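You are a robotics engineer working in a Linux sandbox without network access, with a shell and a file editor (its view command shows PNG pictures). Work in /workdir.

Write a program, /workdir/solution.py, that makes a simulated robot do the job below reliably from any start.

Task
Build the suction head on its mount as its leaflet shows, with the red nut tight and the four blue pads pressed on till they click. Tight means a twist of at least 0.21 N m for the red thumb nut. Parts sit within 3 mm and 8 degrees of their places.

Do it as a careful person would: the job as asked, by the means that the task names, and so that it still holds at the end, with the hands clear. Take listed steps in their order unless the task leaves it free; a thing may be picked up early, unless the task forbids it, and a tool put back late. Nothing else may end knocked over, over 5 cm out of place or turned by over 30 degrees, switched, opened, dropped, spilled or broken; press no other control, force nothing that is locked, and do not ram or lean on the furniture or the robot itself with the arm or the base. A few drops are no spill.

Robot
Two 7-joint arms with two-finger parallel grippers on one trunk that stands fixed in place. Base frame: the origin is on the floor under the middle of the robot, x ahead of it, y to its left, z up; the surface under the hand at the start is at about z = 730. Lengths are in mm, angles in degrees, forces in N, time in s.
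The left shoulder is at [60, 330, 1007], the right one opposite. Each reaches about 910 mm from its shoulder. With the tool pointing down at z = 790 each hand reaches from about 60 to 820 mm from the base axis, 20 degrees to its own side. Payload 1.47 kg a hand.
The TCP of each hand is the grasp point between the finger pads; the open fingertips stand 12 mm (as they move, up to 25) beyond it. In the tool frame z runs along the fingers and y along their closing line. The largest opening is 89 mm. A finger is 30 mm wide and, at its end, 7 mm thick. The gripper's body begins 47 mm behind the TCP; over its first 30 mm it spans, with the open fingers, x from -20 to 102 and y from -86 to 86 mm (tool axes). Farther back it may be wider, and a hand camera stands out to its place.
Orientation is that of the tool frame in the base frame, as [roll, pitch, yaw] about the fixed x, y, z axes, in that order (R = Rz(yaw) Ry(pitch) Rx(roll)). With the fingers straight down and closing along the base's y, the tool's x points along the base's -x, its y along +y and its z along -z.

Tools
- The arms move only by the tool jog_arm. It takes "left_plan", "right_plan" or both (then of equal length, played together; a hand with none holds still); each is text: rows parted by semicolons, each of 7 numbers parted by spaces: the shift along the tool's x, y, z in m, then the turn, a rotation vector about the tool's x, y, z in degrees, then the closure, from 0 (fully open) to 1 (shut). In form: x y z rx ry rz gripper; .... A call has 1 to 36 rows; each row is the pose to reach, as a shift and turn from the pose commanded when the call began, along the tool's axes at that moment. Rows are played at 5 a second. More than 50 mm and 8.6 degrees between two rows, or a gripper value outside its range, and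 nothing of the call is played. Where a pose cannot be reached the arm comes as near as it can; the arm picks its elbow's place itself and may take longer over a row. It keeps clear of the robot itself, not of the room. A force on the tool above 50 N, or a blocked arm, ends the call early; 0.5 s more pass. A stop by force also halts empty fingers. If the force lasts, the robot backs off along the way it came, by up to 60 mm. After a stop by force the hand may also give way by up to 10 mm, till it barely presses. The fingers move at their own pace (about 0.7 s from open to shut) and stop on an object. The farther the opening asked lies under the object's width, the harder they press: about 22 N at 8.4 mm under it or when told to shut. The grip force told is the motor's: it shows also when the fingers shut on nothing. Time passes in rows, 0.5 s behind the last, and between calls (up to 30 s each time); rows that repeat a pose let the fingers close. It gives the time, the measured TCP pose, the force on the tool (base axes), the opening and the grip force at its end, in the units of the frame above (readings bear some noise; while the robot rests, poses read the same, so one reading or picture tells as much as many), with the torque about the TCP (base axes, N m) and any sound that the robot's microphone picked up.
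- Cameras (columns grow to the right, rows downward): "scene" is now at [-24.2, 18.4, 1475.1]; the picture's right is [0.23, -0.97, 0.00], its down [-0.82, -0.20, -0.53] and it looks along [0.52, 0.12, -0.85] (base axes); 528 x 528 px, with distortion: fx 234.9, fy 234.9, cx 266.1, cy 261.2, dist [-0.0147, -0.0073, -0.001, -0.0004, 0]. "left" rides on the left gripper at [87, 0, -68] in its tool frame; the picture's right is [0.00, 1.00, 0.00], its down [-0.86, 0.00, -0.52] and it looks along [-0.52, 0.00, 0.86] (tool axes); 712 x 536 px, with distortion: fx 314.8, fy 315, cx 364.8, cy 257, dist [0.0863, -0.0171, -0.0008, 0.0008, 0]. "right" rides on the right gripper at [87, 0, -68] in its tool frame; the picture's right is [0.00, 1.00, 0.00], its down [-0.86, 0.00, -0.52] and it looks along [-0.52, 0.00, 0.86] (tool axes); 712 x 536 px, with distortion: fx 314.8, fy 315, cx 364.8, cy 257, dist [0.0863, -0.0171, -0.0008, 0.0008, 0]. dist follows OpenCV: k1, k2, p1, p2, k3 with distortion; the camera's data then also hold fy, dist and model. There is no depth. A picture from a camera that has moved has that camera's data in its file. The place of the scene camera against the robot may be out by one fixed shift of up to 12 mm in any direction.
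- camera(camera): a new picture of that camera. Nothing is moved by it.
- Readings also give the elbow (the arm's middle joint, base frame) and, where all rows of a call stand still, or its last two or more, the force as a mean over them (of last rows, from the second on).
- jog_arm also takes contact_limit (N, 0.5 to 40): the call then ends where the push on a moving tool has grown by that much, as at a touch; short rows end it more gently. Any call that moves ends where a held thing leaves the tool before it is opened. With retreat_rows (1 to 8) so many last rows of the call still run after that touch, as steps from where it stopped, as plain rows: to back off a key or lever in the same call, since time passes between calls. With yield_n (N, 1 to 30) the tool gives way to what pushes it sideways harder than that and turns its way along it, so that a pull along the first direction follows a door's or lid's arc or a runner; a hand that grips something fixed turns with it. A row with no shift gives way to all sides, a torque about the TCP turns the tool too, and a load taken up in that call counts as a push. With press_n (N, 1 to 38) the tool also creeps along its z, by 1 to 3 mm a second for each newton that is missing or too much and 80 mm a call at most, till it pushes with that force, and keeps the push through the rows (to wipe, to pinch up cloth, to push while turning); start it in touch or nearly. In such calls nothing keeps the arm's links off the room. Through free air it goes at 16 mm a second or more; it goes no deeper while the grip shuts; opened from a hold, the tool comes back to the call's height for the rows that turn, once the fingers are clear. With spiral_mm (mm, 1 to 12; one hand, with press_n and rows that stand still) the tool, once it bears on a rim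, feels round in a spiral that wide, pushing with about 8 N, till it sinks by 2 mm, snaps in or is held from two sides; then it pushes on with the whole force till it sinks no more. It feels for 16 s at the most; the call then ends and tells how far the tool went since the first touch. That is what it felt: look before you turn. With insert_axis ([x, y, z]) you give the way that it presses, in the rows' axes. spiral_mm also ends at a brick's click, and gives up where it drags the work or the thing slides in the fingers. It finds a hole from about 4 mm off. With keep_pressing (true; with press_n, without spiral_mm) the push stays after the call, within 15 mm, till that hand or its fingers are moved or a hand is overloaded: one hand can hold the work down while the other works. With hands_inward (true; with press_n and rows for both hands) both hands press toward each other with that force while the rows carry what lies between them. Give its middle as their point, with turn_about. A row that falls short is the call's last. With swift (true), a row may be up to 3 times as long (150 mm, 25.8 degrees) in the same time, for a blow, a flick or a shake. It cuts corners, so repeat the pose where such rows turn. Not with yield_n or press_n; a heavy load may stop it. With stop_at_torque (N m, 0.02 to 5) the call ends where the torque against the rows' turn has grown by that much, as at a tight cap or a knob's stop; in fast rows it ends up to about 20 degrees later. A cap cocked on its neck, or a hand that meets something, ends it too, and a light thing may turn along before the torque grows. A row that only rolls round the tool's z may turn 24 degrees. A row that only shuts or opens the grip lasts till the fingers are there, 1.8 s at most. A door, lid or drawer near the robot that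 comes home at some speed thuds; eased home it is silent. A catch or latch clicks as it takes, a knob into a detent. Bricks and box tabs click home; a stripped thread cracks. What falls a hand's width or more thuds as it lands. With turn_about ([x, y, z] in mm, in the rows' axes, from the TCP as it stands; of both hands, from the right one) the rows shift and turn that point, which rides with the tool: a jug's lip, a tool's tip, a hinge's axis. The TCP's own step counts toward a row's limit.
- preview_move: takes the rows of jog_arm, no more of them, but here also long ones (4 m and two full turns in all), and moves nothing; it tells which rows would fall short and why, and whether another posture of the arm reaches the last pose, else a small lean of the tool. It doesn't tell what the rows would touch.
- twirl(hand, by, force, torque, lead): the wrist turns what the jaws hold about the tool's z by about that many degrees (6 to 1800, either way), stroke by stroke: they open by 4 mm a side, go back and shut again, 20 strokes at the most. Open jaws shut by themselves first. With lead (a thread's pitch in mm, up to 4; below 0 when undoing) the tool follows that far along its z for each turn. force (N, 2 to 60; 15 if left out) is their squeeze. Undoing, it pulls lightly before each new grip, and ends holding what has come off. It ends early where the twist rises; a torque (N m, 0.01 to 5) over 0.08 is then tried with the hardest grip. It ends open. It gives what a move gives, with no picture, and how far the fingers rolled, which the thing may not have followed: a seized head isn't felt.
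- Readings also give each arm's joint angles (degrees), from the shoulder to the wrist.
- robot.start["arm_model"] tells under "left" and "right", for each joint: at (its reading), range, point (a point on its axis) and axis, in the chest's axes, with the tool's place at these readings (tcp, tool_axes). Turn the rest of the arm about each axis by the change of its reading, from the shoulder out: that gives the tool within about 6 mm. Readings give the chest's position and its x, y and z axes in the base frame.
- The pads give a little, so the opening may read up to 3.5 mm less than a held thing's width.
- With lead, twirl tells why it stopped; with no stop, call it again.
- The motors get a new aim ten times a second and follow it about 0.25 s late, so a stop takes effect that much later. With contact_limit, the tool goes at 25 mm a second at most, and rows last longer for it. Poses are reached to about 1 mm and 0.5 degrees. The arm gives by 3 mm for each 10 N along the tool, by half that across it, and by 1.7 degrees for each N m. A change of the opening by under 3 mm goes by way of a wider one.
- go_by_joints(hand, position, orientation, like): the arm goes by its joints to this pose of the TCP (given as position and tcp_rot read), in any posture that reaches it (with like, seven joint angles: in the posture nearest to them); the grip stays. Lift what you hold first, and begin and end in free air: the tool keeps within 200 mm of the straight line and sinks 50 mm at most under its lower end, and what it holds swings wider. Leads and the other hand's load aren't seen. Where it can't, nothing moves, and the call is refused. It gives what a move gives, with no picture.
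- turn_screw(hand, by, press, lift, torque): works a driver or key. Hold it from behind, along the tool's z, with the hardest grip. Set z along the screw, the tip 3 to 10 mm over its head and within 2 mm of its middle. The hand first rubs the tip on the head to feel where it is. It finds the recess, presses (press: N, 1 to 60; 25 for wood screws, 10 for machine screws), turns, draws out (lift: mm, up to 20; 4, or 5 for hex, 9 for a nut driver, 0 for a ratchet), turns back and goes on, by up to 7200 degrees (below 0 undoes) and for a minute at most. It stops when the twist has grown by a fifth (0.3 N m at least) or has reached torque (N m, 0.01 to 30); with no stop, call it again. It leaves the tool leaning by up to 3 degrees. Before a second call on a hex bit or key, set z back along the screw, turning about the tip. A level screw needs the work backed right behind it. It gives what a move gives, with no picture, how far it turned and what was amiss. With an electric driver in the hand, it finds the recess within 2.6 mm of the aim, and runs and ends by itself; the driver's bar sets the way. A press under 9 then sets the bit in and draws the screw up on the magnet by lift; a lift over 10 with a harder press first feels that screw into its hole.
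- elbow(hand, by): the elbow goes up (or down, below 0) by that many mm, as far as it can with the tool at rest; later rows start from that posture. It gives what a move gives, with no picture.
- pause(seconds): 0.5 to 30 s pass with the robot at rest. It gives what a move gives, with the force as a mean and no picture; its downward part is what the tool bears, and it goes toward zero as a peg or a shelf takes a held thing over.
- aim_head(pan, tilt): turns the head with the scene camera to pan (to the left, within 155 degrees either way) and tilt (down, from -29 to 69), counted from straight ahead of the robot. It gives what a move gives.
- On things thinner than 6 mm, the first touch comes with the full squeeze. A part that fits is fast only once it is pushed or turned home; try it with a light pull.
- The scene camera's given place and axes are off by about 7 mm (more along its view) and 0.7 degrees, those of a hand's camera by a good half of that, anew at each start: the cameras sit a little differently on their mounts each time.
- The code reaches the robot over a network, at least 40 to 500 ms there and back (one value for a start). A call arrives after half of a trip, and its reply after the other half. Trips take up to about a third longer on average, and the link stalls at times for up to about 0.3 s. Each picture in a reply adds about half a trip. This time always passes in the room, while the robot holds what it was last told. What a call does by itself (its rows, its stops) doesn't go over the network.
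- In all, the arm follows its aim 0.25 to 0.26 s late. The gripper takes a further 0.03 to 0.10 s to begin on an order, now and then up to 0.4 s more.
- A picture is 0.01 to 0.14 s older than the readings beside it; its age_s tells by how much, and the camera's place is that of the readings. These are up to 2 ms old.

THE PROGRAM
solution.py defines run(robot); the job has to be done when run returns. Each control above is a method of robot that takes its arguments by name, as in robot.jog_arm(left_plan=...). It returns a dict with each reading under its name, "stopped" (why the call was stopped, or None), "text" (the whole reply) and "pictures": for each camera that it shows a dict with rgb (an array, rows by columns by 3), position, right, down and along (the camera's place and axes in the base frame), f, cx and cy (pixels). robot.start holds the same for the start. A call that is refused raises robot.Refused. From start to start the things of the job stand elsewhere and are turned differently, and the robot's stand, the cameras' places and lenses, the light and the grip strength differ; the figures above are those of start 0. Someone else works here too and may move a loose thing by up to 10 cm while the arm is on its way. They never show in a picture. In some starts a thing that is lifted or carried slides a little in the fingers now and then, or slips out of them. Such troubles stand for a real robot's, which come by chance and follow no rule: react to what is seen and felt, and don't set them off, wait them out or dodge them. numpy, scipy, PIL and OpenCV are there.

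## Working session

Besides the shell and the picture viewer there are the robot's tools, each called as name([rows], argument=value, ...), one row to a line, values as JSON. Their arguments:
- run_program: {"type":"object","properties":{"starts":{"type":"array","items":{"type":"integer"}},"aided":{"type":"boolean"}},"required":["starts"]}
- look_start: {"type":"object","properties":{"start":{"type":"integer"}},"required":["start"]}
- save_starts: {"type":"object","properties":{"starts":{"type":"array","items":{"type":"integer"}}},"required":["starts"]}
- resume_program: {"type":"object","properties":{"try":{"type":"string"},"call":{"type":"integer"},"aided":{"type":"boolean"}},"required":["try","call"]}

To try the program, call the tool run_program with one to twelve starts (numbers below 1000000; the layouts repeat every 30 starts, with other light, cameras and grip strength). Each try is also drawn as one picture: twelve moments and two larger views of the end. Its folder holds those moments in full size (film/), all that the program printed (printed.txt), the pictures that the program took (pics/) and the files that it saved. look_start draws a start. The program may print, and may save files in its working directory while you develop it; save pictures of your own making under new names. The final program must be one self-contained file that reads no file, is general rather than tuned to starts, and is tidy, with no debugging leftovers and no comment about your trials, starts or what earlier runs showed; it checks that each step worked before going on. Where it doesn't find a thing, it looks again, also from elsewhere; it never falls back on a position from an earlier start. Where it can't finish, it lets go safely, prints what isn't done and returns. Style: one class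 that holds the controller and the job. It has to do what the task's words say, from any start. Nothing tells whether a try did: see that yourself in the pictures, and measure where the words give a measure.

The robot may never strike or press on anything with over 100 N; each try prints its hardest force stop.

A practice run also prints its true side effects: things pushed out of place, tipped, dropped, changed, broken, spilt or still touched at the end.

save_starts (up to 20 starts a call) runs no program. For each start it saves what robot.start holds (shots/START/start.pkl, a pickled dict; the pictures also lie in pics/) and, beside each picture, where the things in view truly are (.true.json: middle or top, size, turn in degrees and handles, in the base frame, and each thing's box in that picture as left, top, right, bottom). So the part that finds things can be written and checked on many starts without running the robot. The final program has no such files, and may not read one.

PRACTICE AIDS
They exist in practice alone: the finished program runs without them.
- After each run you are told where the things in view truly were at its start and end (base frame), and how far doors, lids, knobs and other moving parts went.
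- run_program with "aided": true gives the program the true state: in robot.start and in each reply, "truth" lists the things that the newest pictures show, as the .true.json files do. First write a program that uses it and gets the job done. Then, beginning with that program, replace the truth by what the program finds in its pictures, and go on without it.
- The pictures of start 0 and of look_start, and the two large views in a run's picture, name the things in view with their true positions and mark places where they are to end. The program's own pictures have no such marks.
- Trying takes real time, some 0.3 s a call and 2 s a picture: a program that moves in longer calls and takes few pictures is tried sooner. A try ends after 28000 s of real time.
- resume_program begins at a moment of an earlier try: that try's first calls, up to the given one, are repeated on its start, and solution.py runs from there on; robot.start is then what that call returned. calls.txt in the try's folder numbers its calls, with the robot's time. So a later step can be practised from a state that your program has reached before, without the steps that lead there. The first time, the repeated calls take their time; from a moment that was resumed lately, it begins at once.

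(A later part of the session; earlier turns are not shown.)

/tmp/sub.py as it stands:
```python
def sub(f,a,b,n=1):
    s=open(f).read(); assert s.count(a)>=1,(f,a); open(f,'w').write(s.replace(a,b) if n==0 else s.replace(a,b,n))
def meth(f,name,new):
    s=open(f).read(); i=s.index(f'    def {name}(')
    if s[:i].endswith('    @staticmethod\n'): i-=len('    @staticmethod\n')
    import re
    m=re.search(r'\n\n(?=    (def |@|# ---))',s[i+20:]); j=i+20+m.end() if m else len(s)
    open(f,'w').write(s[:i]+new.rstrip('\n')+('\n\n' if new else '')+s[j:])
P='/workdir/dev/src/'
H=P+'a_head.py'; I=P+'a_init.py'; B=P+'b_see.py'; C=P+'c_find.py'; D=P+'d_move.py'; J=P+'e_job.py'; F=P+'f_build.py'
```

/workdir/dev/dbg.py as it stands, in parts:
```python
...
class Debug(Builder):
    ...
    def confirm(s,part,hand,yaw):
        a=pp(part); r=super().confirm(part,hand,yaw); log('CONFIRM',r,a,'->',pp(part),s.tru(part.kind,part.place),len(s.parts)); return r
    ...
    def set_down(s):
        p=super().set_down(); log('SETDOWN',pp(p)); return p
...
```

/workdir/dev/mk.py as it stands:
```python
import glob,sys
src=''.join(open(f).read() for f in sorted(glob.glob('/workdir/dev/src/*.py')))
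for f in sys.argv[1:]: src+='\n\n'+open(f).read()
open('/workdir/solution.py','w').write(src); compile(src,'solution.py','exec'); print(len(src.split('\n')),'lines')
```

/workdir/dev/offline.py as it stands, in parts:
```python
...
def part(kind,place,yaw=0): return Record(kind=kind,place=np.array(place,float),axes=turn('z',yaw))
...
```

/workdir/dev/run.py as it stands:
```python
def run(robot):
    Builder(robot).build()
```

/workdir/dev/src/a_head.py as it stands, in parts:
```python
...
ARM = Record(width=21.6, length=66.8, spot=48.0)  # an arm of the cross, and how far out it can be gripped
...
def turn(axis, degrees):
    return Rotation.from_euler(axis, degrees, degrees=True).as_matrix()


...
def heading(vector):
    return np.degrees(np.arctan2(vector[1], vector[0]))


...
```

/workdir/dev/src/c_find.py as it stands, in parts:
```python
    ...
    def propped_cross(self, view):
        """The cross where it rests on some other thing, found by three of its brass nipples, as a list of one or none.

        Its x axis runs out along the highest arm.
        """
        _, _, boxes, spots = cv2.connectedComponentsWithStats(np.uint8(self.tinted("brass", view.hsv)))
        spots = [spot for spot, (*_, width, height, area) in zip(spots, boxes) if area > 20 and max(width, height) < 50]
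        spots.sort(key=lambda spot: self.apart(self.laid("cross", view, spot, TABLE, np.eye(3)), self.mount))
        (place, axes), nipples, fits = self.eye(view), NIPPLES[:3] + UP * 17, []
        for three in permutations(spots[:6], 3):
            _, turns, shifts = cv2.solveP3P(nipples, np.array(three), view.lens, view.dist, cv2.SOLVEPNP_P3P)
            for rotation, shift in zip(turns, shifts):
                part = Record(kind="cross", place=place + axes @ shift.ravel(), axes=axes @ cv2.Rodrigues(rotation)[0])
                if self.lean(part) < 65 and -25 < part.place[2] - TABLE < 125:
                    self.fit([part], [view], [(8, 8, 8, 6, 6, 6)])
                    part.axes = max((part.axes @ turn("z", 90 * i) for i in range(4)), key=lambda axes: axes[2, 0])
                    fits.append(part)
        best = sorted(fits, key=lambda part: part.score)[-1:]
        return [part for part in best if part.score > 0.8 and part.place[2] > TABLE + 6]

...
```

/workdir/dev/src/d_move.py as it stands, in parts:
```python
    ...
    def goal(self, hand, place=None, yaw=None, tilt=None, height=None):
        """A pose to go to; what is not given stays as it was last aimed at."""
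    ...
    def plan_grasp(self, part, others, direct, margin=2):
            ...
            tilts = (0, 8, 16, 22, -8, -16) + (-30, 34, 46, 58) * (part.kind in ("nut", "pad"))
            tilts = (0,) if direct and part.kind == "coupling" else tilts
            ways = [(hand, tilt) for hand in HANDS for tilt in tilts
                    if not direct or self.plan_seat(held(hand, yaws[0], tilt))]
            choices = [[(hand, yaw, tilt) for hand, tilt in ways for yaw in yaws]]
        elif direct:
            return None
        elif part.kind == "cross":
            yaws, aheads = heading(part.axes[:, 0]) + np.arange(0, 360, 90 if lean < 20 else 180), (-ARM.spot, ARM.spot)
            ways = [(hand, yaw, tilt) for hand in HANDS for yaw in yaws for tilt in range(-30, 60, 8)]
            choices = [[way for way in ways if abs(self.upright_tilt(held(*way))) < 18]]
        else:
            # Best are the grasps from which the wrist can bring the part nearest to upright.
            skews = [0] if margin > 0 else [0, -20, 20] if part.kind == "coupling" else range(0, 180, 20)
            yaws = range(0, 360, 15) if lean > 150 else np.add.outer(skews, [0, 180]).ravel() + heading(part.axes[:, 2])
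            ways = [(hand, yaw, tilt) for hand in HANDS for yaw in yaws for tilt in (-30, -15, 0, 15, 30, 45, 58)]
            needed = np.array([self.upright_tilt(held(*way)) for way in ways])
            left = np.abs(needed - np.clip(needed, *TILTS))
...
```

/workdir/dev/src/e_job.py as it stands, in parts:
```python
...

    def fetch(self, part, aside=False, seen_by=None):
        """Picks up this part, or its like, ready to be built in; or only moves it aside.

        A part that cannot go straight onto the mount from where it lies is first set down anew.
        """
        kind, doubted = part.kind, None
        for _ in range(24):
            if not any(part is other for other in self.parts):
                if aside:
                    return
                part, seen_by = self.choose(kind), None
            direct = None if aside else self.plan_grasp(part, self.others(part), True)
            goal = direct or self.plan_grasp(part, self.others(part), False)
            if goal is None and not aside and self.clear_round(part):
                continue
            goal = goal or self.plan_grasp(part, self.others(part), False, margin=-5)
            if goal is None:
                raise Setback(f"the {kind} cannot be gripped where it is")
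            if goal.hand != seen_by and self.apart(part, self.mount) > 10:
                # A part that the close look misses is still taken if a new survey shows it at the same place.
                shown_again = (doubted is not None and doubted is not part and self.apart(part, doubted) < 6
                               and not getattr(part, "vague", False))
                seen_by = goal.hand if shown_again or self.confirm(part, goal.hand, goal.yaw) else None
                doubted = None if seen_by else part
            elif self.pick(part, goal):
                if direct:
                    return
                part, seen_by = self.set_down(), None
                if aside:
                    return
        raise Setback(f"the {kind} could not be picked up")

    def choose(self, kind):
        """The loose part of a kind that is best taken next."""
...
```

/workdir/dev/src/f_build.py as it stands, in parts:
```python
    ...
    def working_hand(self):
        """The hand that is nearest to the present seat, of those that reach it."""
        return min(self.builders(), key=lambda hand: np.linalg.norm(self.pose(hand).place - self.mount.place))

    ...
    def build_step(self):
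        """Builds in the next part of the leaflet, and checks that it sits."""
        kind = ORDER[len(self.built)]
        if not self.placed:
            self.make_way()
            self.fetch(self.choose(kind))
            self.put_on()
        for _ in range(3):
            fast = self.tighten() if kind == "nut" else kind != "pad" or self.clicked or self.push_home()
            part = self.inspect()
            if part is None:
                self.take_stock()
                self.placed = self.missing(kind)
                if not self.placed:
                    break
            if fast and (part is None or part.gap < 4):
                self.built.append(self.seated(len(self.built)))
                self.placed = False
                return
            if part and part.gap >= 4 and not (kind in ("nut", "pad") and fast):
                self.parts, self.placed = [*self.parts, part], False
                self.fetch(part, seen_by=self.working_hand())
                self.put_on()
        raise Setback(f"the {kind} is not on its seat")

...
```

```bash
cd /workdir; python3 - <<'E'
exec(open('/tmp/sub.py').read())
sub(C,'''        """The cross where it rests on some other thing, found by three of its brass nipples, as a list of one or none.

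        Its x axis runs out along the highest arm.
        """''','''        """The cross where it rests on some other thing, found by three of its brass nipples: one fit or none."""''')
sub(C,'''                    part.axes = max((part.axes @ turn("z", 90 * i) for i in range(4)), key=lambda axes: axes[2, 0])
''','')
sub(D,'''            yaws, aheads = heading(part.axes[:, 0]) + np.arange(0, 360, 90 if lean < 20 else 180), (-ARM.spot, ARM.spot)
''','''            arms = [arm for arm, across in permutations(part.axes.T[:2]) if abs(across[2]) < abs(arm[2]) + 0.2]
            yaws, aheads = [heading(side * arm) for arm in arms for side in (1, -1)], (-ARM.spot, ARM.spot)
''')
sub(J,'def fetch(self, part, aside=False, seen_by=None):','def fetch(self, part, aside=False, seen_by=()):')
sub(J,'part, seen_by = self.choose(kind), None','part, seen_by = self.choose(kind), ()')
sub(J,'if goal.hand != seen_by and self.apart','if goal.hand not in seen_by and self.apart')
sub(J,'seen_by = goal.hand if shown_again or self.confirm(part, goal.hand, goal.yaw) else None','seen_by = (*seen_by, goal.hand) if shown_again or self.confirm(part, goal.hand, goal.yaw) else ()')
sub(J,'part, seen_by = self.set_down(), None','part, seen_by = self.set_down(), ()')
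sub(F,'self.fetch(part, seen_by=self.working_hand())','self.fetch(part, seen_by=[self.working_hand()])')
E
grep -n 'seen_by' dev/src/*.py | cut -c1-160; awk 'length>120' dev/src/*.py; python3 dev/mk.py dev/dbg.py dev/t_cross.py
```

```text
dev/src/e_job.py:249:    def fetch(self, part, aside=False, seen_by=()):
dev/src/e_job.py:259:                part, seen_by = self.choose(kind), ()
dev/src/e_job.py:267:            if goal.hand not in seen_by and self.apart(part, self.mount) > 10:
dev/src/e_job.py:271:                seen_by = (*seen_by, goal.hand) if shown_again or self.confirm(part, goal.hand, goal.yaw) else ()
dev/src/e_job.py:272:                doubted = None if seen_by else part
dev/src/e_job.py:276:                part, seen_by = self.set_down(), ()
dev/src/f_build.py:137:                self.fetch(part, seen_by=[self.working_hand()])
1536 lines
```

run_program(starts=[321,324,316], aided=true)

```text
start 321: the program ran to its end; ended at 825 s after 402 calls; force stops 0; side effects: none; picture: runs/036_start321/film.png
truly, at the start (base frame, mm): black coupling middle [650.0, 75.0, 773.0], turned -101.0 degrees; orange seal middle [373.0, 205.0, 748.0], turned -89.0 degrees; orange seal middle [374.0, 115.0, 748.0], turned -89.0 degrees; white filter middle [569.0, 238.0, 745.0], turned -172.0 degrees; green filter sleeve middle [507.0, 62.0, 745.0], turned -153.0 degrees; silver cross middle [567.0, -233.0, 741.0], turned -78.0 degrees; red thumb nut middle [488.0, -73.0, 737.0], turned -141.0 degrees; blue suction pad middle [331.0, 45.0, 743.0], turned -92.0 degrees; blue suction pad middle [630.0, -68.0, 743.0], turned -163.0 degrees; blue suction pad middle [334.0, -229.0, 743.0], turned -62.0 degrees; blue suction pad middle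 [349.0, -119.0, 743.0], turned 15.0 degrees; pad board middle [410.0, -157.0, 737.0], turned -90.0 degrees; seal board middle [373.0, 160.0, 741.0], turned -89.0 degrees; black thumb nut middle [460.0, 352.0, 737.0], turned 90.0 degrees; dock sign middle [385.0, 390.0, 757.0], turned -90.0 degrees; black holder ring middle [538.0, 347.0, 740.0], turned 90.0 degrees
truly, at the end (base frame, mm): black coupling middle [545.0, -22.0, 785.0], turned -90.0 degrees; orange seal middle [546.0, -22.0, 764.0], turned -88.0 degrees; green filter sleeve middle [547.0, -22.0, 782.0], turned -152.0 degrees; silver cross middle [545.0, -23.0, 813.0], turned 0.0 degrees; red thumb nut middle [491.0, -182.0, 737.0], turned -46.0 degrees; blue suction pad middle [331.0, 45.0, 743.0], turned -92.0 degrees; blue suction pad middle [630.0, -68.0, 743.0], turned -163.0 degrees; blue suction pad middle [334.0, -229.0, 743.0], turned -62.0 degrees; blue suction pad middle [349.0, -119.0, 743.0], turned 17.0 degrees; pad board middle [416.0, -162.0, 737.0], turned -89.0 degrees; blue limit sensor middle [400.0, -474.0, 743.0], turned -96.0 degrees; black grip middle [395.0, -547.0, 743.0], turned 90.0 degrees; yellow limit sensor middle [400.0, -400.0, 743.0], turned -84.0 degrees; suction head leaflet middle [823.0, 28.0, 863.0], turned -83.0 degrees; white scale bar middle [480.0, -442.0, 737.0], turned -88.0 degrees; seal board middle [373.0, 160.0, 741.0], turned -89.0 degrees
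## t331 step5 Setback: TEST put cross on straddle tilt 42
## cross ['[482.56 -42.69 730.  ] yaw 64.1 lean 0.0 s0.88'] [([484.0, -45.0, 749.0], -28.0, 9)] False
## t428 step5 Setback: TEST put cross on post tilt 12
## cross ['[544.57 -21.43 812.42] yaw -122.8 lean 6.8 s1.00'] [([545.0, -20.0, 823.0], 148.0, 7)] False
## t515 step5 Setback: TEST put cross on pad tilt 0
## cross ['[367.41 -75.9  746.32] yaw -136.8 lean 18.1 s1.00'] [([368.0, -73.0, 758.0], 136.0, 18)] False
## t559 step5 Setback: the fingers met something on the way to the cross
## cross ['[367.44 -76.03 745.96] yaw -136.7 lean 18.1 s1.00'] [([368.0, -73.0, 758.0], 136.0, 18)] False
## t655 step5 Setback: TEST put cross on post tilt 20
## cross ['[545.41 -21.73 813.02] yaw -121.4 lean 6.8 s1.00'] [([547.0, -22.0, 823.0], -121.0, 7)] False
## t739 step5 Setback: TEST put cross on straddle tilt 41
## cross ['[494.31 -22.55 753.3 ] yaw -46.0 lean 26.8 s0.98'] [([490.0, -23.0, 765.0], -46.0, 27)] False
## END RuntimeError('enough')

start 324: the program ran to its end; ended at 984 s after 417 calls; force stops 0; side effects: none; picture: runs/036_start324/film.png
truly, at the start (base frame, mm): black coupling middle [604.0, 141.0, 773.0], turned 102.0 degrees; orange seal middle [303.0, 270.0, 748.0], turned -78.0 degrees; orange seal middle [322.0, 182.0, 748.0], turned -78.0 degrees; white filter middle [518.0, 277.0, 745.0], turned -104.0 degrees; green filter sleeve middle [601.0, 41.0, 745.0], turned 136.0 degrees; silver cross middle [497.0, -153.0, 741.0], turned 73.0 degrees; red thumb nut middle [494.0, 346.0, 737.0], turned -81.0 degrees; blue suction pad middle [285.0, -85.0, 743.0], turned -65.0 degrees; blue suction pad middle [433.0, 150.0, 743.0], turned 20.0 degrees; blue suction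 pad middle [491.0, 155.0, 743.0], turned -71.0 degrees; blue suction pad middle [397.0, 55.0, 743.0], turned 167.0 degrees; black holder ring middle [488.0, 447.0, 740.0], turned 90.0 degrees; black thumb nut middle [410.0, 452.0, 737.0], turned 90.0 degrees; black holder ring middle [570.0, 447.0, 740.0], turned 90.0 degrees; black holder ring middle [488.0, 527.0, 740.0], turned 90.0 degrees; black thumb nut middle [410.0, 527.0, 737.0], turned 90.0 degrees
truly, at the end (base frame, mm): black coupling middle [495.0, 78.0, 785.0], turned 90.0 degrees; orange seal middle [496.0, 78.0, 799.0], turned -94.0 degrees; orange seal middle [496.0, 78.0, 764.0], turned -77.0 degrees; green filter sleeve middle [496.0, 79.0, 782.0], turned 150.0 degrees; silver cross middle [495.0, 78.0, 813.0], turned 0.0 degrees; red thumb nut middle [494.0, 346.0, 737.0], turned -81.0 degrees; blue suction pad middle [285.0, -85.0, 743.0], turned -65.0 degrees; blue suction pad middle [426.0, 233.0, 743.0], turned 26.0 degrees; blue suction pad middle [516.0, 234.0, 743.0], turned -46.0 degrees; blue suction pad middle [320.0, 113.0, 743.0], turned 161.0 degrees; pad board middle [360.0, -57.0, 737.0], turned -90.0 degrees; dock sign middle [335.0, 490.0, 757.0], turned -90.0 degrees; black thumb nut middle [410.0, 527.0, 737.0], turned 90.0 degrees; black thumb nut middle [410.0, 452.0, 737.0], turned 90.0 degrees; sign foot middle [335.0, 490.0, 739.0], turned -90.0 degrees; black holder ring middle [488.0, 527.0, 740.0], turned 90.0 degrees
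## t472 step5 Setback: TEST put cross on straddle tilt 32
## cross ['[450.88  36.08 737.37] yaw -92.0 lean 9.1 s0.91'] [([449.0, 36.0, 750.0], 88.0, 9)] False
## t579 step5 Setback: TEST put cross on post tilt 16
## cross ['[495.    77.41 812.92] yaw -61.7 lean 4.6 s0.99'] [([496.0, 77.0, 824.0], -152.0, 5)] False
## t673 step5 Setback: TEST put cross on pad tilt 0
## cross ['[363.69 145.79 749.02] yaw 36.3 lean 14.3 s0.98'] [([365.0, 149.0, 757.0], -144.0, 14)] False
## t780 step5 Setback: TEST put cross on post tilt 13
## cross ['[495.49  79.49 812.43] yaw 126.2 lean 6.6 s0.99'] [([495.0, 80.0, 824.0], -54.0, 6)] False
## t871 step5 Setback: TEST put cross on straddle tilt 34
## cross ['[445.65  61.01 750.85] yaw -113.7 lean 22.5 s1.00'] [([442.0, 60.0, 761.0], -28.0, 23)] False
## END RuntimeError('enough')

start 316: the program ran to its end; ended at 415 s after 214 calls; force stops 0; side effects: none; picture: runs/036_start316/film.png
truly, at the start (base frame, mm): black coupling middle [589.0, 186.0, 773.0], turned 109.0 degrees; orange seal middle [500.0, 288.0, 748.0], turned -90.0 degrees; orange seal middle [500.0, 198.0, 748.0], turned -90.0 degrees; white filter middle [447.0, 119.0, 745.0], turned -18.0 degrees; green filter sleeve middle [421.0, 303.0, 745.0], turned 69.0 degrees; silver cross middle [663.0, -40.0, 741.0], turned 158.0 degrees; red thumb nut middle [713.0, 270.0, 737.0], turned 66.0 degrees; blue suction pad middle [435.0, -13.0, 743.0], turned 124.0 degrees; blue suction pad middle [662.0, -189.0, 743.0], turned 120.0 degrees; blue suction pad middle [514.0, -207.0, 743.0], turned -51.0 degrees; blue suction pad middle [517.0, 119.0, 743.0], turned 137.0 degrees; pad board middle [510.0, -57.0, 737.0], turned -90.0 degrees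; seal board middle [500.0, 243.0, 741.0], turned -90.0 degrees; dock sign middle [485.0, 490.0, 757.0], turned -90.0 degrees; yellow limit sensor middle [500.0, -300.0, 743.0], turned -84.0 degrees; sign foot middle [485.0, 490.0, 739.0], turned -90.0 degrees
truly, at the end (base frame, mm): black coupling middle [645.0, 78.0, 785.0], turned 89.0 degrees; orange seal middle [646.0, 78.0, 799.0], turned -105.0 degrees; orange seal middle [646.0, 78.0, 764.0], turned -92.0 degrees; green filter sleeve middle [646.0, 78.0, 782.0], turned 39.0 degrees; silver cross middle [645.0, 78.0, 813.0], turned 178.0 degrees; red thumb nut middle [713.0, 270.0, 737.0], turned 66.0 degrees; blue suction pad middle [435.0, -13.0, 743.0], turned 124.0 degrees; blue suction pad middle [662.0, -189.0, 743.0], turned 120.0 degrees; blue suction pad middle [514.0, -207.0, 743.0], turned -51.0 degrees; blue suction pad middle [517.0, 119.0, 743.0], turned 137.0 degrees; pad board middle [510.0, -57.0, 737.0], turned -90.0 degrees; suction head leaflet middle [899.0, 29.0, 863.0], turned -93.0 degrees; seal board middle [500.0, 243.0, 741.0], turned -90.0 degrees; black grip middle [495.0, -447.0, 743.0], turned 90.0 degrees; slide rail middle [467.0, -614.0, 737.0], turned -91.0 degrees; blue limit sensor middle [500.0, -374.0, 743.0], turned -96.0 degrees
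## t306 step5 Setback: TEST put cross on straddle tilt 33
## cross ['[595.26  65.79 750.63] yaw -120.6 lean 22.9 s1.00'] [([591.0, 65.0, 762.0], -121.0, 23)] False
## t391 step5 Setback: TEST put cross on post tilt 25
## cross [] [([645.0, 78.0, 813.0], 178.0, 0)] True
## END RuntimeError('enough')
```

```bash
cd /workdir && python3 dev/mk.py dev/run.py && wc solution.py && awk 'length>120' solution.py | wc -l && cp solution.py /tmp/solution_037_clean.py && rm -rf /tmp/src_037 && cp -r dev/src /tmp/src_037 && grep -n -i -E "debug|truth|pickle|open\(|trial|start [0-9]|earlier" solution.py
```

```text
1440 lines
 1439 10075 83686 solution.py
0
464:            trial = self.laid(part.kind, view, pixel, self.floor(part), swing @ part.axes)
465:            self.fit([trial], [view], [(5, 5, 2, 6, 6, 15)])
466:            if trial.score > part.score and trial.shown > 0.7:
467:                part = trial
```

```bash
cd /workdir && sed -n 1,420p solution.py
```

```text
"""Builds the suction head on its mount.

Order of the leaflet: coupling, seal, filter, sleeve, seal, cross, red nut, four pads.
Everything is found with the hand cameras, by fitting the parts' outlines to the pictures.
Lengths are in mm, angles in degrees, places in the base frame.
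"""
from itertools import permutations
from types import SimpleNamespace as Record

import cv2
import numpy as np
from scipy.spatial.transform import Rotation

HANDS = ("left", "right")
SHOULDERS = {"left": np.array([60.0, 330.0, 1007.0]), "right": np.array([60.0, -330.0, 1007.0])}
UP = np.array([0.0, 0.0, 1.0])
TABLE = 730.0
SHELF = TABLE + 83.4  # the top of the seated cross

# Outer profiles (radius, height over the underside) of the round bodies.
PROFILES = {
    "mount": [(41.7, 0), (41.7, 11.7)],
    "coupling": [(27.7, 0.5), (27.7, 19.6)],
    "seal": [(26.8, 0), (26.8, 4.8)],
    "filter": [(21.7, 1.5), (21.7, 27.6), (19.2, 30)],
    "sleeve": [(26.7, 0), (26.7, 29.7)],
    "cross": [(27.8, 0), (27.8, 11.7)],
    "nut": [(15.4, 4.5), (15.4, 14.7)],
    "pad": [(9.2, 0), (9.2, 11), (13.9, 15), (9, 19), (14.9, 27)],
}
POST = [(7.6, 26.0), (7.6, 59.5), (4.0, 86.0)]  # the post on the coupling
# Hue, hue tolerance and least saturation of the coloured parts; then hue and least saturation in glare.
TINTS = {"seal": (20, 8, 0.53, 52, 0.38), "sleeve": (151, 22, 0.32, 165, 0.14), "nut": (2, 10, 0.3, 8, 0.26),
         "pad": (215, 14, 0.46, 185, 0.22), "wood": (33, 10, 0.24, 53, 0.15), "brass": (43, 7, 0.48, 58, 0.4)}
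# The others are all but colourless: their range of brightness, against that of the whole picture.
GREYS = {"mount": (0.8, 9.0), "coupling": (0.0, 1.35), "filter": (0.95, 9.0), "cross": (0.8, 9.0)}
# Heights at which an upright part may rest: on the table, on a board, on its pedestal.
RESTS = {"pad": np.array([0.0, 8.0]), "seal": np.array([0.0, 8.0, 15.8])}
LYING = {"pad": 75.0, "coupling": 107.0}  # how far these lean when they lie on their sides
NIPPLES = 54.0 * np.array([[1, 0, 0], [0, 1, 0], [-1, 0, 0], [0, -1, 0]])
ARM = Record(width=21.6, length=66.8, spot=48.0)  # an arm of the cross, and how far out it can be gripped
# Width across the fingers, height of the held spot, and how far the fingertips pass that spot.
GRIPS = {"coupling": (9.6, 66.5, 5.0), "seal": (53.8, 2.5, 4.5), "filter": (43.3, 21.0, 9.0),
         "sleeve": (52.8, 21.0, 9.0), "cross": (60.8, 6.0, 3.8), "nut": (31.2, 9.5, 5.5), "pad": (29.0, 27.0, 16.0)}
# The leaflet's steps: part, height of its underside when seated, and how far it slides down a close fit.
STEPS = [("coupling", 12.0, 9.0), ("seal", 31.8, 51.0), ("filter", 36.7, 46.0), ("sleeve", 36.7, 31.0),
         ("seal", 66.7, 16.0), ("cross", 71.7, 27.0), ("nut", 83.6, 7.0), *[("pad", 83.6, 10.0)] * 4]
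ORDER = [kind for kind, _, _ in STEPS]
KEYED = ("coupling", "cross")  # these sit on a square
REVERSIBLE = ("seal", "filter", "sleeve")  # these are alike at both ends
THREAD = 8.0  # how far above its seat the nut takes the thread
PITCH = 1.25
TRAVEL = TABLE + 160.0  # height of the TCP on its ways
TILTS = (-30.0, 60.0)  # how far the tool can lean close over the table
ENTRY = 50.0  # length of the last way to a part, along the fingers
SHADOW = 110.0  # a part this near to the mount may be hidden under the cross
LEAFLET = 420.0  # width of the leaflet
STATION = 440.0  # how far to each side of the mount the next leaflets begin
POSTURE = [0.0, -35.0, 10.0, 140.0, 0.0, 75.0, 0.0]  # joint angles that leave an arm room every way
PATIENCE = 9  # setbacks in one step after which the job is given up


def turn(axis, degrees):
    return Rotation.from_euler(axis, degrees, degrees=True).as_matrix()


def wrap(angle, period=360.0):
    return (angle + period / 2) % period - period / 2


def heading(vector):
    return np.degrees(np.arctan2(vector[1], vector[0]))


def circle(radius, height, count=24, shift=0.0):
    angles = (np.arange(count) + shift) * 2 * np.pi / count
    return np.c_[radius * np.cos(angles), radius * np.sin(angles), np.full(count, height)]


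def tool_axes(yaw, tilt):
    """Tool frame with its camera side toward yaw and its fingers leaning that way by tilt."""
    return turn("z", yaw) @ turn("y", -tilt) @ np.diag([1.0, -1.0, -1.0])


def angle_between(pose, other):
    return np.hypot(pose.yaw - other.yaw, pose.tilt - other.tilt)


def fingertip(width):
    """How far the fingertips stand beyond the TCP at an opening."""
    return np.sqrt(55.0 ** 2 - (width / 2 - 9.0) ** 2) - 30.0


class Setback(Exception):
    """A step did not go as it should."""


class Builder:
    """Sees, moves and builds."""

    def __init__(self, robot):
        self.robot = robot
        self.state = robot.start
        self.shapes = self.make_shapes()
        self.cameras = {}
        for hand in HANDS:
            picture = robot.start["pictures"][hand]
            tool = Rotation.from_euler("xyz", self.state[hand + "_tcp_rot"], degrees=True).as_matrix()
            axes = np.array([picture["right"], picture["down"], picture["along"]]).T
            place = np.array(picture["position"]) - self.state[hand + "_position"]
            # The error holds the camera's shift and turn on its mount, and the error of the hand's height.
            self.cameras[hand] = Record(given=tool.T @ axes, place=tool.T @ place, error=np.zeros(7))
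        self.aims = {hand: self.pose(hand) for hand in HANDS}
        self.openings = {hand: 89.0 for hand in HANDS}
        self.mount = self.leaflet = self.held = self.area = self.retreat = None
        self.mounts = {}            # the mount as each hand measures it
        self.parts = []             # loose parts
        self.decoys = []            # other things that look like fallen parts
        self.built = []             # seated parts
        self.overview = []          # the last pictures of the whole bench
        self.boards = np.zeros((0, 3))
        self.blocked = []           # poses that an arm did not get to
        self.cramped = set()        # arms that have fallen short in their present posture
        self.placed = False         # whether the part of the present step has been put on
        self.clicked = False        # whether it has been heard to snap in

    # ------------------------------------------------------------------ shapes

    @staticmethod
    def lathe(profile, creases=False, count=48):
        """Edge samples of a round body: point, tangent, both faces' normals, crease flag."""
        def ring(radial, height, shift=0.0):
            return circle(radial, height, count, shift)
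        corners = np.array([(0, profile[0][1]), *profile, (0, profile[-1][1])], float)
        steps = np.diff(corners, axis=0)
        lengths = np.linalg.norm(steps, axis=1)
        steps /= lengths[:, None]
        rows = []
        for i, (radius, height) in enumerate(profile):
            (r0, z0), (r1, z1) = steps[i], steps[i + 1]
            crease = np.full(count, creases and i == len(profile) - 1)
            rows.append(np.c_[ring(radius, height), ring(1, 0, count / 4), ring(z0, -r0), ring(z1, -r1), crease])
            for along in np.arange(2.0, lengths[i + 1] - 1, 2.5) if i + 1 < len(profile) else ():
                rows.append(np.c_[ring(radius + along * r1, height + along * z1), ring(r1, z1),
                                  ring(z1, -r1, -0.5), ring(z1, -r1, 0.5), np.zeros(count)])
        return np.vstack(rows)

    @staticmethod
    def lugs(yaws, inner, outer, half, height):
        """Edge samples round the tops of straight arms that stand out from a hub."""
        side = np.arange(inner + 2, outer - 1, 3.0)
        rows = [[x, s * half, height, 1, 0, 0, 0, s, 0, 0, 0, 1, 1] for x in side for s in (-1, 1)]
        rows += [[outer, y, height, 0, 1, 0, 1, 0, 0, 0, 0, 1, 1] for y in np.linspace(2 - half, half - 2, 7)]
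        rows = np.array(rows, float)
        return np.vstack([np.c_[(rows[:, :12].reshape(-1, 3) @ turn("z", yaw).T).reshape(-1, 12), rows[:, 12]]
                          for yaw in yaws])

    def make_shapes(self):
        shapes = {kind: self.lathe(profile, kind == "coupling") for kind, profile in PROFILES.items()}
        shapes["low seal"] = self.lathe(PROFILES["seal"], True)[-48:]  # near the bench its side is lost in shadow
        shapes["lying coupling"] = np.vstack([self.lathe(PROFILES["coupling"]), self.lathe(POST[:2])[48:-48]])
        disc, hub = (self.lathe(PROFILES[kind], True, 72) for kind in ("mount", "cross"))
        shapes["mount"] = np.vstack([disc[disc[:, 12] > 0], self.lugs((0, 180), 42, 61.9, 11.8, 4.3)])
        hub = hub[(hub[:, 12] > 0) & (np.abs(hub[:, :2]).min(axis=1) > 13)]
        shapes["cross"] = np.vstack([hub, self.lugs((0, 90, 180, 270), 26, ARM.length, ARM.width / 2, 11.5)])
        return shapes

    # ------------------------------------------------------------------ pictures

    def make_view(self, hand, picture, readings):
        """A picture with the pose of the tool that took it."""
        given = np.array([picture["right"], picture["down"], picture["along"]]).T
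        image = cv2.GaussianBlur(np.asarray(picture["rgb"], np.float32), (0, 0), 0.7)
        hsv = cv2.cvtColor(image / 255, cv2.COLOR_RGB2HSV)
        return Record(hand=hand, image=image, hsv=hsv, level=np.median(hsv[..., 2]),
                      tcp=np.array(readings[hand + "_position"], float),
                      tool=Rotation.from_matrix(given @ self.cameras[hand].given.T).as_matrix(),
                      width=readings[hand + "_grip_width"], dist=np.array(picture["dist"], float),
                      lens=np.array([[picture["f"], 0, picture["cx"]], [0, picture["fy"], picture["cy"]], [0, 0, 1]]))

    def eye(self, view):
        """Place and axes of the camera of a view, with the calibration applied."""
        camera = self.cameras[view.hand]
        axes = view.tool @ camera.given
        place = view.tcp + view.tool @ camera.place + axes @ camera.error[:3] + UP * camera.error[6]
        return place, axes @ Rotation.from_rotvec(camera.error[3:6]).as_matrix()

    def project(self, view, points):
        place, axes = self.eye(view)
        local = (points - place) @ axes
        x, y = np.clip(local[:, :2] / np.maximum(local[:, 2:], 1.0), -1.6, 1.6).T
        k1, k2, p1, p2, k3 = view.dist
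        r2 = x * x + y * y
        gain = 1 + r2 * (k1 + r2 * (k2 + r2 * k3))
        bent = np.c_[x * gain + 2 * p1 * x * y + p2 * (r2 + 2 * x * x),
                     y * gain + 2 * p2 * x * y + p1 * (r2 + 2 * y * y)]
        return bent * np.diag(view.lens)[:2] + view.lens[:2, 2]

    def on_plane(self, view, pixel, height):
        """Where the ray through a pixel meets a level plane."""
        place, axes = self.eye(view)
        ray = axes @ np.r_[cv2.undistortPoints(np.array([[pixel]], float), view.lens, view.dist).ravel(), 1]
        return place + ray * (height - place[2]) / min(ray[2], -0.1)

    def visible(self, view, points, margin=6):
        """Which points lie in the picture and are not hidden by the gripper."""
        pixels = self.project(view, points)
        seen = np.all((pixels > margin) & (pixels < np.array(view.image.shape[1::-1]) - margin), axis=1)
        tcp = view.tcp + UP * self.cameras[view.hand].error[6]
        start, ends = (self.eye(view)[0] - tcp) @ view.tool, (points - tcp) @ view.tool
        for x in (17.0, 0.0, -17.0):
            share = (start[0] - x) / np.maximum(start[0] - ends[:, 0], 1e-6)
            _, y, z = (start + (ends - start) * share[:, None]).T
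            back, beside = fingertip(view.width) + 1.5 - z, np.abs(y) - view.width / 2
            finger = (back > 0) & (beside > -0.5) & (beside < 11 + 0.5 * back)
            seen &= ~((share < 1) & (finger | (z < -38)))
        return seen

    def colours_at(self, view, points):
        """The colours that the view shows at some points; not a number where they are hidden."""
        pixels = self.project(view, points)[None].astype(np.float32)
        colours = cv2.remap(view.image, pixels, None, cv2.INTER_LINEAR)[0]
        return np.where(self.visible(view, points)[:, None], colours, np.nan)

    @staticmethod
    def tinted(kind, hsv, strictness=1.0):
        hue, tolerance, saturation, pale_hue, pale_saturation = TINTS[kind]
        glare = np.clip(wrap(hsv[..., 0] - hue) / (pale_hue - hue), 0, 1) * (hsv[..., 2] > 0.96)
        return ((np.abs(wrap(hsv[..., 0] - hue - glare * (pale_hue - hue))) < tolerance) & (hsv[..., 2] > 0.06)
                & (hsv[..., 1] > strictness * (saturation + glare * (pale_saturation - saturation))))

    def from_above(self, view, centre, half, scale=1.5):
        """The picture redrawn as a map of the level plane through centre: colours, validity, places."""
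        ticks = np.arange(-half, half + 0.1, scale)
        places = centre + np.dstack([*np.meshgrid(ticks, ticks, indexing="ij"), np.zeros((len(ticks),) * 2)])
        pixels = self.project(view, places.reshape(-1, 3)).reshape(len(ticks), -1, 2).astype(np.float32)
        valid = self.visible(view, places.reshape(-1, 3)).reshape(len(ticks), -1)
        return cv2.remap(view.image, pixels, None, cv2.INTER_LINEAR, borderMode=cv2.BORDER_REPLICATE), valid, places

    # ------------------------------------------------------------------ fitting outlines

    def outline(self, view, part):
        """The part's edge samples that the view should show: places, pixels, outward normals and lengths."""
        posture = "lying " if part.axes[2, 2] < 0.7 else "low " if part.place[2] < TABLE + 24 else ""
        shape = self.shapes.get(posture + part.kind, self.shapes[part.kind])
        points = shape[:, :3] @ part.axes.T + part.place
        tangents, first, second = (shape[:, i:i + 3] @ part.axes.T for i in (3, 6, 9))
        toward = self.eye(view)[0] - points
        front, other = (first * toward).sum(axis=1) > 0, (second * toward).sum(axis=1) > 0
        keep = (front != other) | (front & other & (shape[:, 12] > 0))
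        points, tangents, outward = points[keep], tangents[keep], (first + second)[keep]
        pixels = self.project(view, points)
        normals = (self.project(view, points + 0.2 * tangents) - pixels)[:, ::-1] * [1, -1]
        lengths = np.linalg.norm(normals, axis=1) + 1e-9
        sides = np.sign(((self.project(view, points + 0.2 * outward) - pixels) * normals).sum(axis=1))
        normals *= (sides / lengths)[:, None]
        keep = self.visible(view, points)
        share = keep.mean()
        x, y, z = ((points - view.tcp) @ view.tool).T
        keep &= (np.abs(x) > 25) | (np.abs(y) < view.width / 2 - 2.5) | (z > fingertip(view.width) + 6)
        if part.kind == "pad" or posture + part.kind == "lying coupling":  # these hide some of their own edges
            rings = [self.project(view, circle(r, z) @ part.axes.T + part.place) for r, z in PROFILES[part.kind]]
            for pair in zip(rings, rings[1:]):
                hull = cv2.convexHull(np.vstack(pair).astype(np.float32))
                keep &= np.array([cv2.pointPolygonTest(hull, tuple(p), False) < 0 for p in pixels + normals])
        return points[keep], pixels[keep], normals[keep], lengths[keep] / lengths.max(), share

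    def find_edges(self, view, kind, pixels, normals, reach):
        """Offsets along the normals to the likeliest edges, and which of them are real."""
        offsets = np.arange(-reach - 3, reach + 3.1, 0.5)
        lines = (pixels[:, None] + offsets[None, :, None] * normals[:, None]).astype(np.float32)
        colours = np.clip(cv2.remap(view.image, lines, None, cv2.INTER_CUBIC, borderMode=cv2.BORDER_REPLICATE), 0, 255)
        slope = np.linalg.norm(colours[:, 6:-4] - colours[:, 4:-6], axis=2)
        offsets = offsets[5:-5]
        if kind in TINTS:
            hsv = cv2.cvtColor(colours / 255, cv2.COLOR_RGB2HSV)
            inside, chroma = self.tinted(kind, hsv), self.tinted(kind, hsv, 0.4) * hsv[..., 1] * hsv[..., 2]
            fitting = (inside[:, :-10] | inside[:, 2:-8]) & ~inside[:, 10:]
            if kind == "seal":
                fitting |= chroma[:, 2:-8] > 1.3 * chroma[:, 10:] + 0.08
        elif kind == "filter":
            fitting = colours[:, :-10].min(axis=2) > colours[:, 10:].min(axis=2) + 10
        else:
            fitting = np.ones(slope.shape, bool)
        before, peak, after = slope[:, :-2], slope[:, 1:-1], slope[:, 2:]
        merit = np.sqrt(peak) * np.exp(-0.5 * (offsets[1:-1] / reach) ** 2)
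        merit *= (peak >= before) & (peak > after) & (peak > 5) & fitting[:, 1:-1]
        best = (np.arange(len(pixels)), merit.argmax(axis=1))
        fine = 0.25 * (before - after)[best] / np.minimum((before - 2 * peak + after)[best], -1e-6)
        return offsets[1:-1][best[1]] + fine, merit[best] > 0

    def fit(self, parts, views, spreads, reaches=(8, 6, 4, 3, 2, 2), frame=np.eye(3), calibrate=None):
        """Moves the parts' outlines onto the edges in the views, and with them one camera if asked.

        spreads tells how far each part may stray: three shifts and three turns along the axes of frame.
        Each part gets a score: the share of its outline that was found.
        """
        size = 6 * len(parts)
        stray = np.r_[np.ravel(np.array([*spreads, (4, 4, 4, 0.5, 0.5, 0.5)]) * np.repeat([1, np.pi / 180], 3)), 2.0]
        gone = np.r_[np.zeros(size), self.cameras[calibrate].error if calibrate else np.zeros(7)]
        for reach in reaches:
            normal, pull = np.diag(stray ** -2.0), -gone / stray ** 2
            for i, part in enumerate(parts):
                hits = total = part.shown = 0
                for view in views:
                    points, pixels, normals, lengths, share = self.outline(view, part)
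                    if share < 0.4 or len(points) < 12:
                        continue
                    errors, real = self.find_edges(view, part.kind, pixels, normals, reach)
                    hits += np.sum(lengths * real * np.clip(1.8 - np.abs(errors), 0, 1))
                    total += lengths.sum()
                    part.shown = max(part.shown, share)
                    place, axes = self.eye(view)
                    local = (points - place) @ axes
                    sense = np.c_[normals, -(normals * local[:, :2]).sum(axis=1) / local[:, 2]]
                    sense = sense * view.lens[0, 0] / local[:, 2:]
                    shifts = sense @ axes.T
                    rows = np.zeros((len(points), size + 7))
                    rows[:, 6 * i:6 * i + 6] = np.c_[shifts @ frame, np.cross(points - part.place, shifts) @ frame]
                    if calibrate:
                        rows[:, size:] = np.c_[-sense, -np.cross(local, sense), -sense @ axes[2]]
                    weights = lengths * real / (1 + (errors / max(0.4, reach / 5)) ** 2)
                    normal += rows.T @ (rows * weights[:, None])
                    pull += rows.T @ (weights * errors)
                part.score = hits / max(total, 1)
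            step = np.linalg.solve(normal, pull)
            gone += step
            for part, change in zip(parts, step[:size].reshape(-1, 6)):
                part.place = part.place + frame @ change[:3]
                part.axes = Rotation.from_rotvec(frame @ change[3:]).as_matrix() @ part.axes
            if calibrate:
                self.cameras[calibrate].error = gone[size:].copy()

    # ------------------------------------------------------------------ finding things

    @staticmethod
    def middle(part):
        return part.place + part.axes[:, 2] * PROFILES[part.kind][-1][1] / 2

    @staticmethod
    def lean(part):
        return np.degrees(np.arccos(np.clip(part.axes[2, 2], -1, 1)))

    def toppled(self, part):
        """Whether a part leans too far to be gripped as one that stands."""
        return self.lean(part) > (8 if part.kind == "cross" else 20)

    @staticmethod
    def lowest(part):
        """Height of the part's lowest point."""
        rise = part.axes[2, 2]
        rings = [(0, 0), *PROFILES[part.kind], *{"coupling": POST, "cross": [(ARM.length, 0)]}.get(part.kind, ())]
        return part.place[2] + min(z * rise - r * np.sqrt(max(0.0, 1 - rise ** 2)) for r, z in rings)

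    @staticmethod
    def floor(part):
        """What a loose part rests on: the table or the cross."""
        return SHELF if part.place[2] > TABLE + 70 else TABLE

    def laid(self, kind, view, pixel, floor, axes):
        """A part with these axes, resting on a floor where a pixel shows its middle."""
        part = Record(kind=kind, place=np.zeros(3), axes=axes)
        part.place[2] = floor - self.lowest(part)
        middle = self.middle(part)
        part.place = part.place + self.on_plane(view, pixel, middle[2]) - middle
        return part

    def silhouette(self, view, part, rings):
        """The picture's pixels within some rings (radius, height) round a part's axis, as a mask from 0 to 1."""
        body = np.vstack([circle(radius, height) for radius, height in rings]) @ part.axes.T + part.place
        hull = cv2.convexHull(np.round(16 * self.project(view, body)).astype(np.int32))
        return cv2.fillConvexPoly(np.zeros(view.image.shape[:2], np.uint8), hull, 255, cv2.LINE_AA, 4) / 255

    def blobs(self, view, kind, known):
        """Middle pixel and floor of the patches with a part's colour and about its size, but for the known parts."""
        if kind in TINTS:
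            mask = np.uint8(self.tinted(kind, view.hsv))
        elif kind == "coupling":
            mask = cv2.morphologyEx(np.uint8(view.hsv[..., 2] < 0.5 * view.level), cv2.MORPH_CLOSE, np.ones((7, 7)))
        else:
            mask = np.uint8((view.hsv[..., 1] < 0.2) & (view.hsv[..., 2] > 1.3 * view.level))
        for part in known:
            mask[self.silhouette(view, part, np.add(PROFILES[kind], (1.5, 0))) > 0.5] = 0
        mask = cv2.morphologyEx(mask, cv2.MORPH_OPEN, np.ones((3, 3)))
        place, axes = self.eye(view)
        floors = {TABLE: 560, SHELF: 70} if len(self.built) > ORDER.index("cross") else {TABLE: 560}
        for contour in cv2.findContours(mask, cv2.RETR_EXTERNAL, cv2.CHAIN_APPROX_SIMPLE)[0]:
            moments = cv2.moments(cv2.convexHull(contour))
            for floor, extent in floors.items() if moments["m00"] >= 80 else ():
                pixel = (moments["m10"] / moments["m00"], moments["m01"] / moments["m00"])
                spot = self.on_plane(view, pixel, floor + 15)
                radius = max(r for r, _ in PROFILES[kind]) * view.lens[0, 0] / ((spot - place) @ axes[:, 2])
                if (0.4 < moments["m00"] / (np.pi * radius ** 2) < 2.6 and self.before_leaflet(spot) > 0
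                        and np.linalg.norm((spot - self.mount.place)[:2]) < extent):
                    yield pixel, floor

    def matches(self, view, kind):
        """Upright parts whose top face lines up with the edges in the view."""
        shape = self.shapes[kind]
        radius, height = PROFILES[kind][-1]
        top = shape[(shape[:, 12] > 0) | (shape[:, 2] == height)]
        if kind == "filter":
            top = top * np.r_[[21 / radius] * 2, np.ones(11)]
        above, rest = self.eye(view)[0][2] - TABLE, TABLE + 12 * (kind == "seal")
        centre = self.on_plane(view, (view.lens[0, 2], 0.8 * view.lens[1, 2]), rest + height)
        colours, valid, places = self.from_above(view, centre, min(1.1 * above, 420))
        dx, dy = cv2.Sobel(colours, cv2.CV_32F, 0, 1) / 8, cv2.Sobel(colours, cv2.CV_32F, 1, 0) / 8
        xx, yy, xy = (cv2.transform(product, np.full((1, 3), 1 / 3)) for product in (dx * dx, dy * dy, dx * dy))
        field = [cv2.GaussianBlur(f * valid / (xx + yy + 12), (0, 0), 0.8) for f in (xx - yy, 2 * xy)]
        yaws = {"mount": range(0, 180, 10), "cross": range(0, 90, 5)}.get(kind, [0])
        scores = []
        for yaw in yaws:
            cells = tuple(np.round((top[:, :3] @ turn("z", yaw).T)[:, :2].T / 1.5).astype(int) + 48)
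            angles = 2 * (np.arctan2(top[:, 4], top[:, 3]) + np.radians(yaw + 90))
            kernels = np.zeros((2, 97, 97), np.float32)
            np.add.at(kernels[0], cells, np.cos(angles) / len(top))
            np.add.at(kernels[1], cells, np.sin(angles) / len(top))
            scores.append(sum(cv2.filter2D(f, -1, k, borderType=cv2.BORDER_CONSTANT) for f, k in zip(field, kernels)))
        best = np.max(scores, axis=0)
        peaks = np.argwhere((best == cv2.dilate(best, np.ones((21, 21)))) & (best > 0.25)
```

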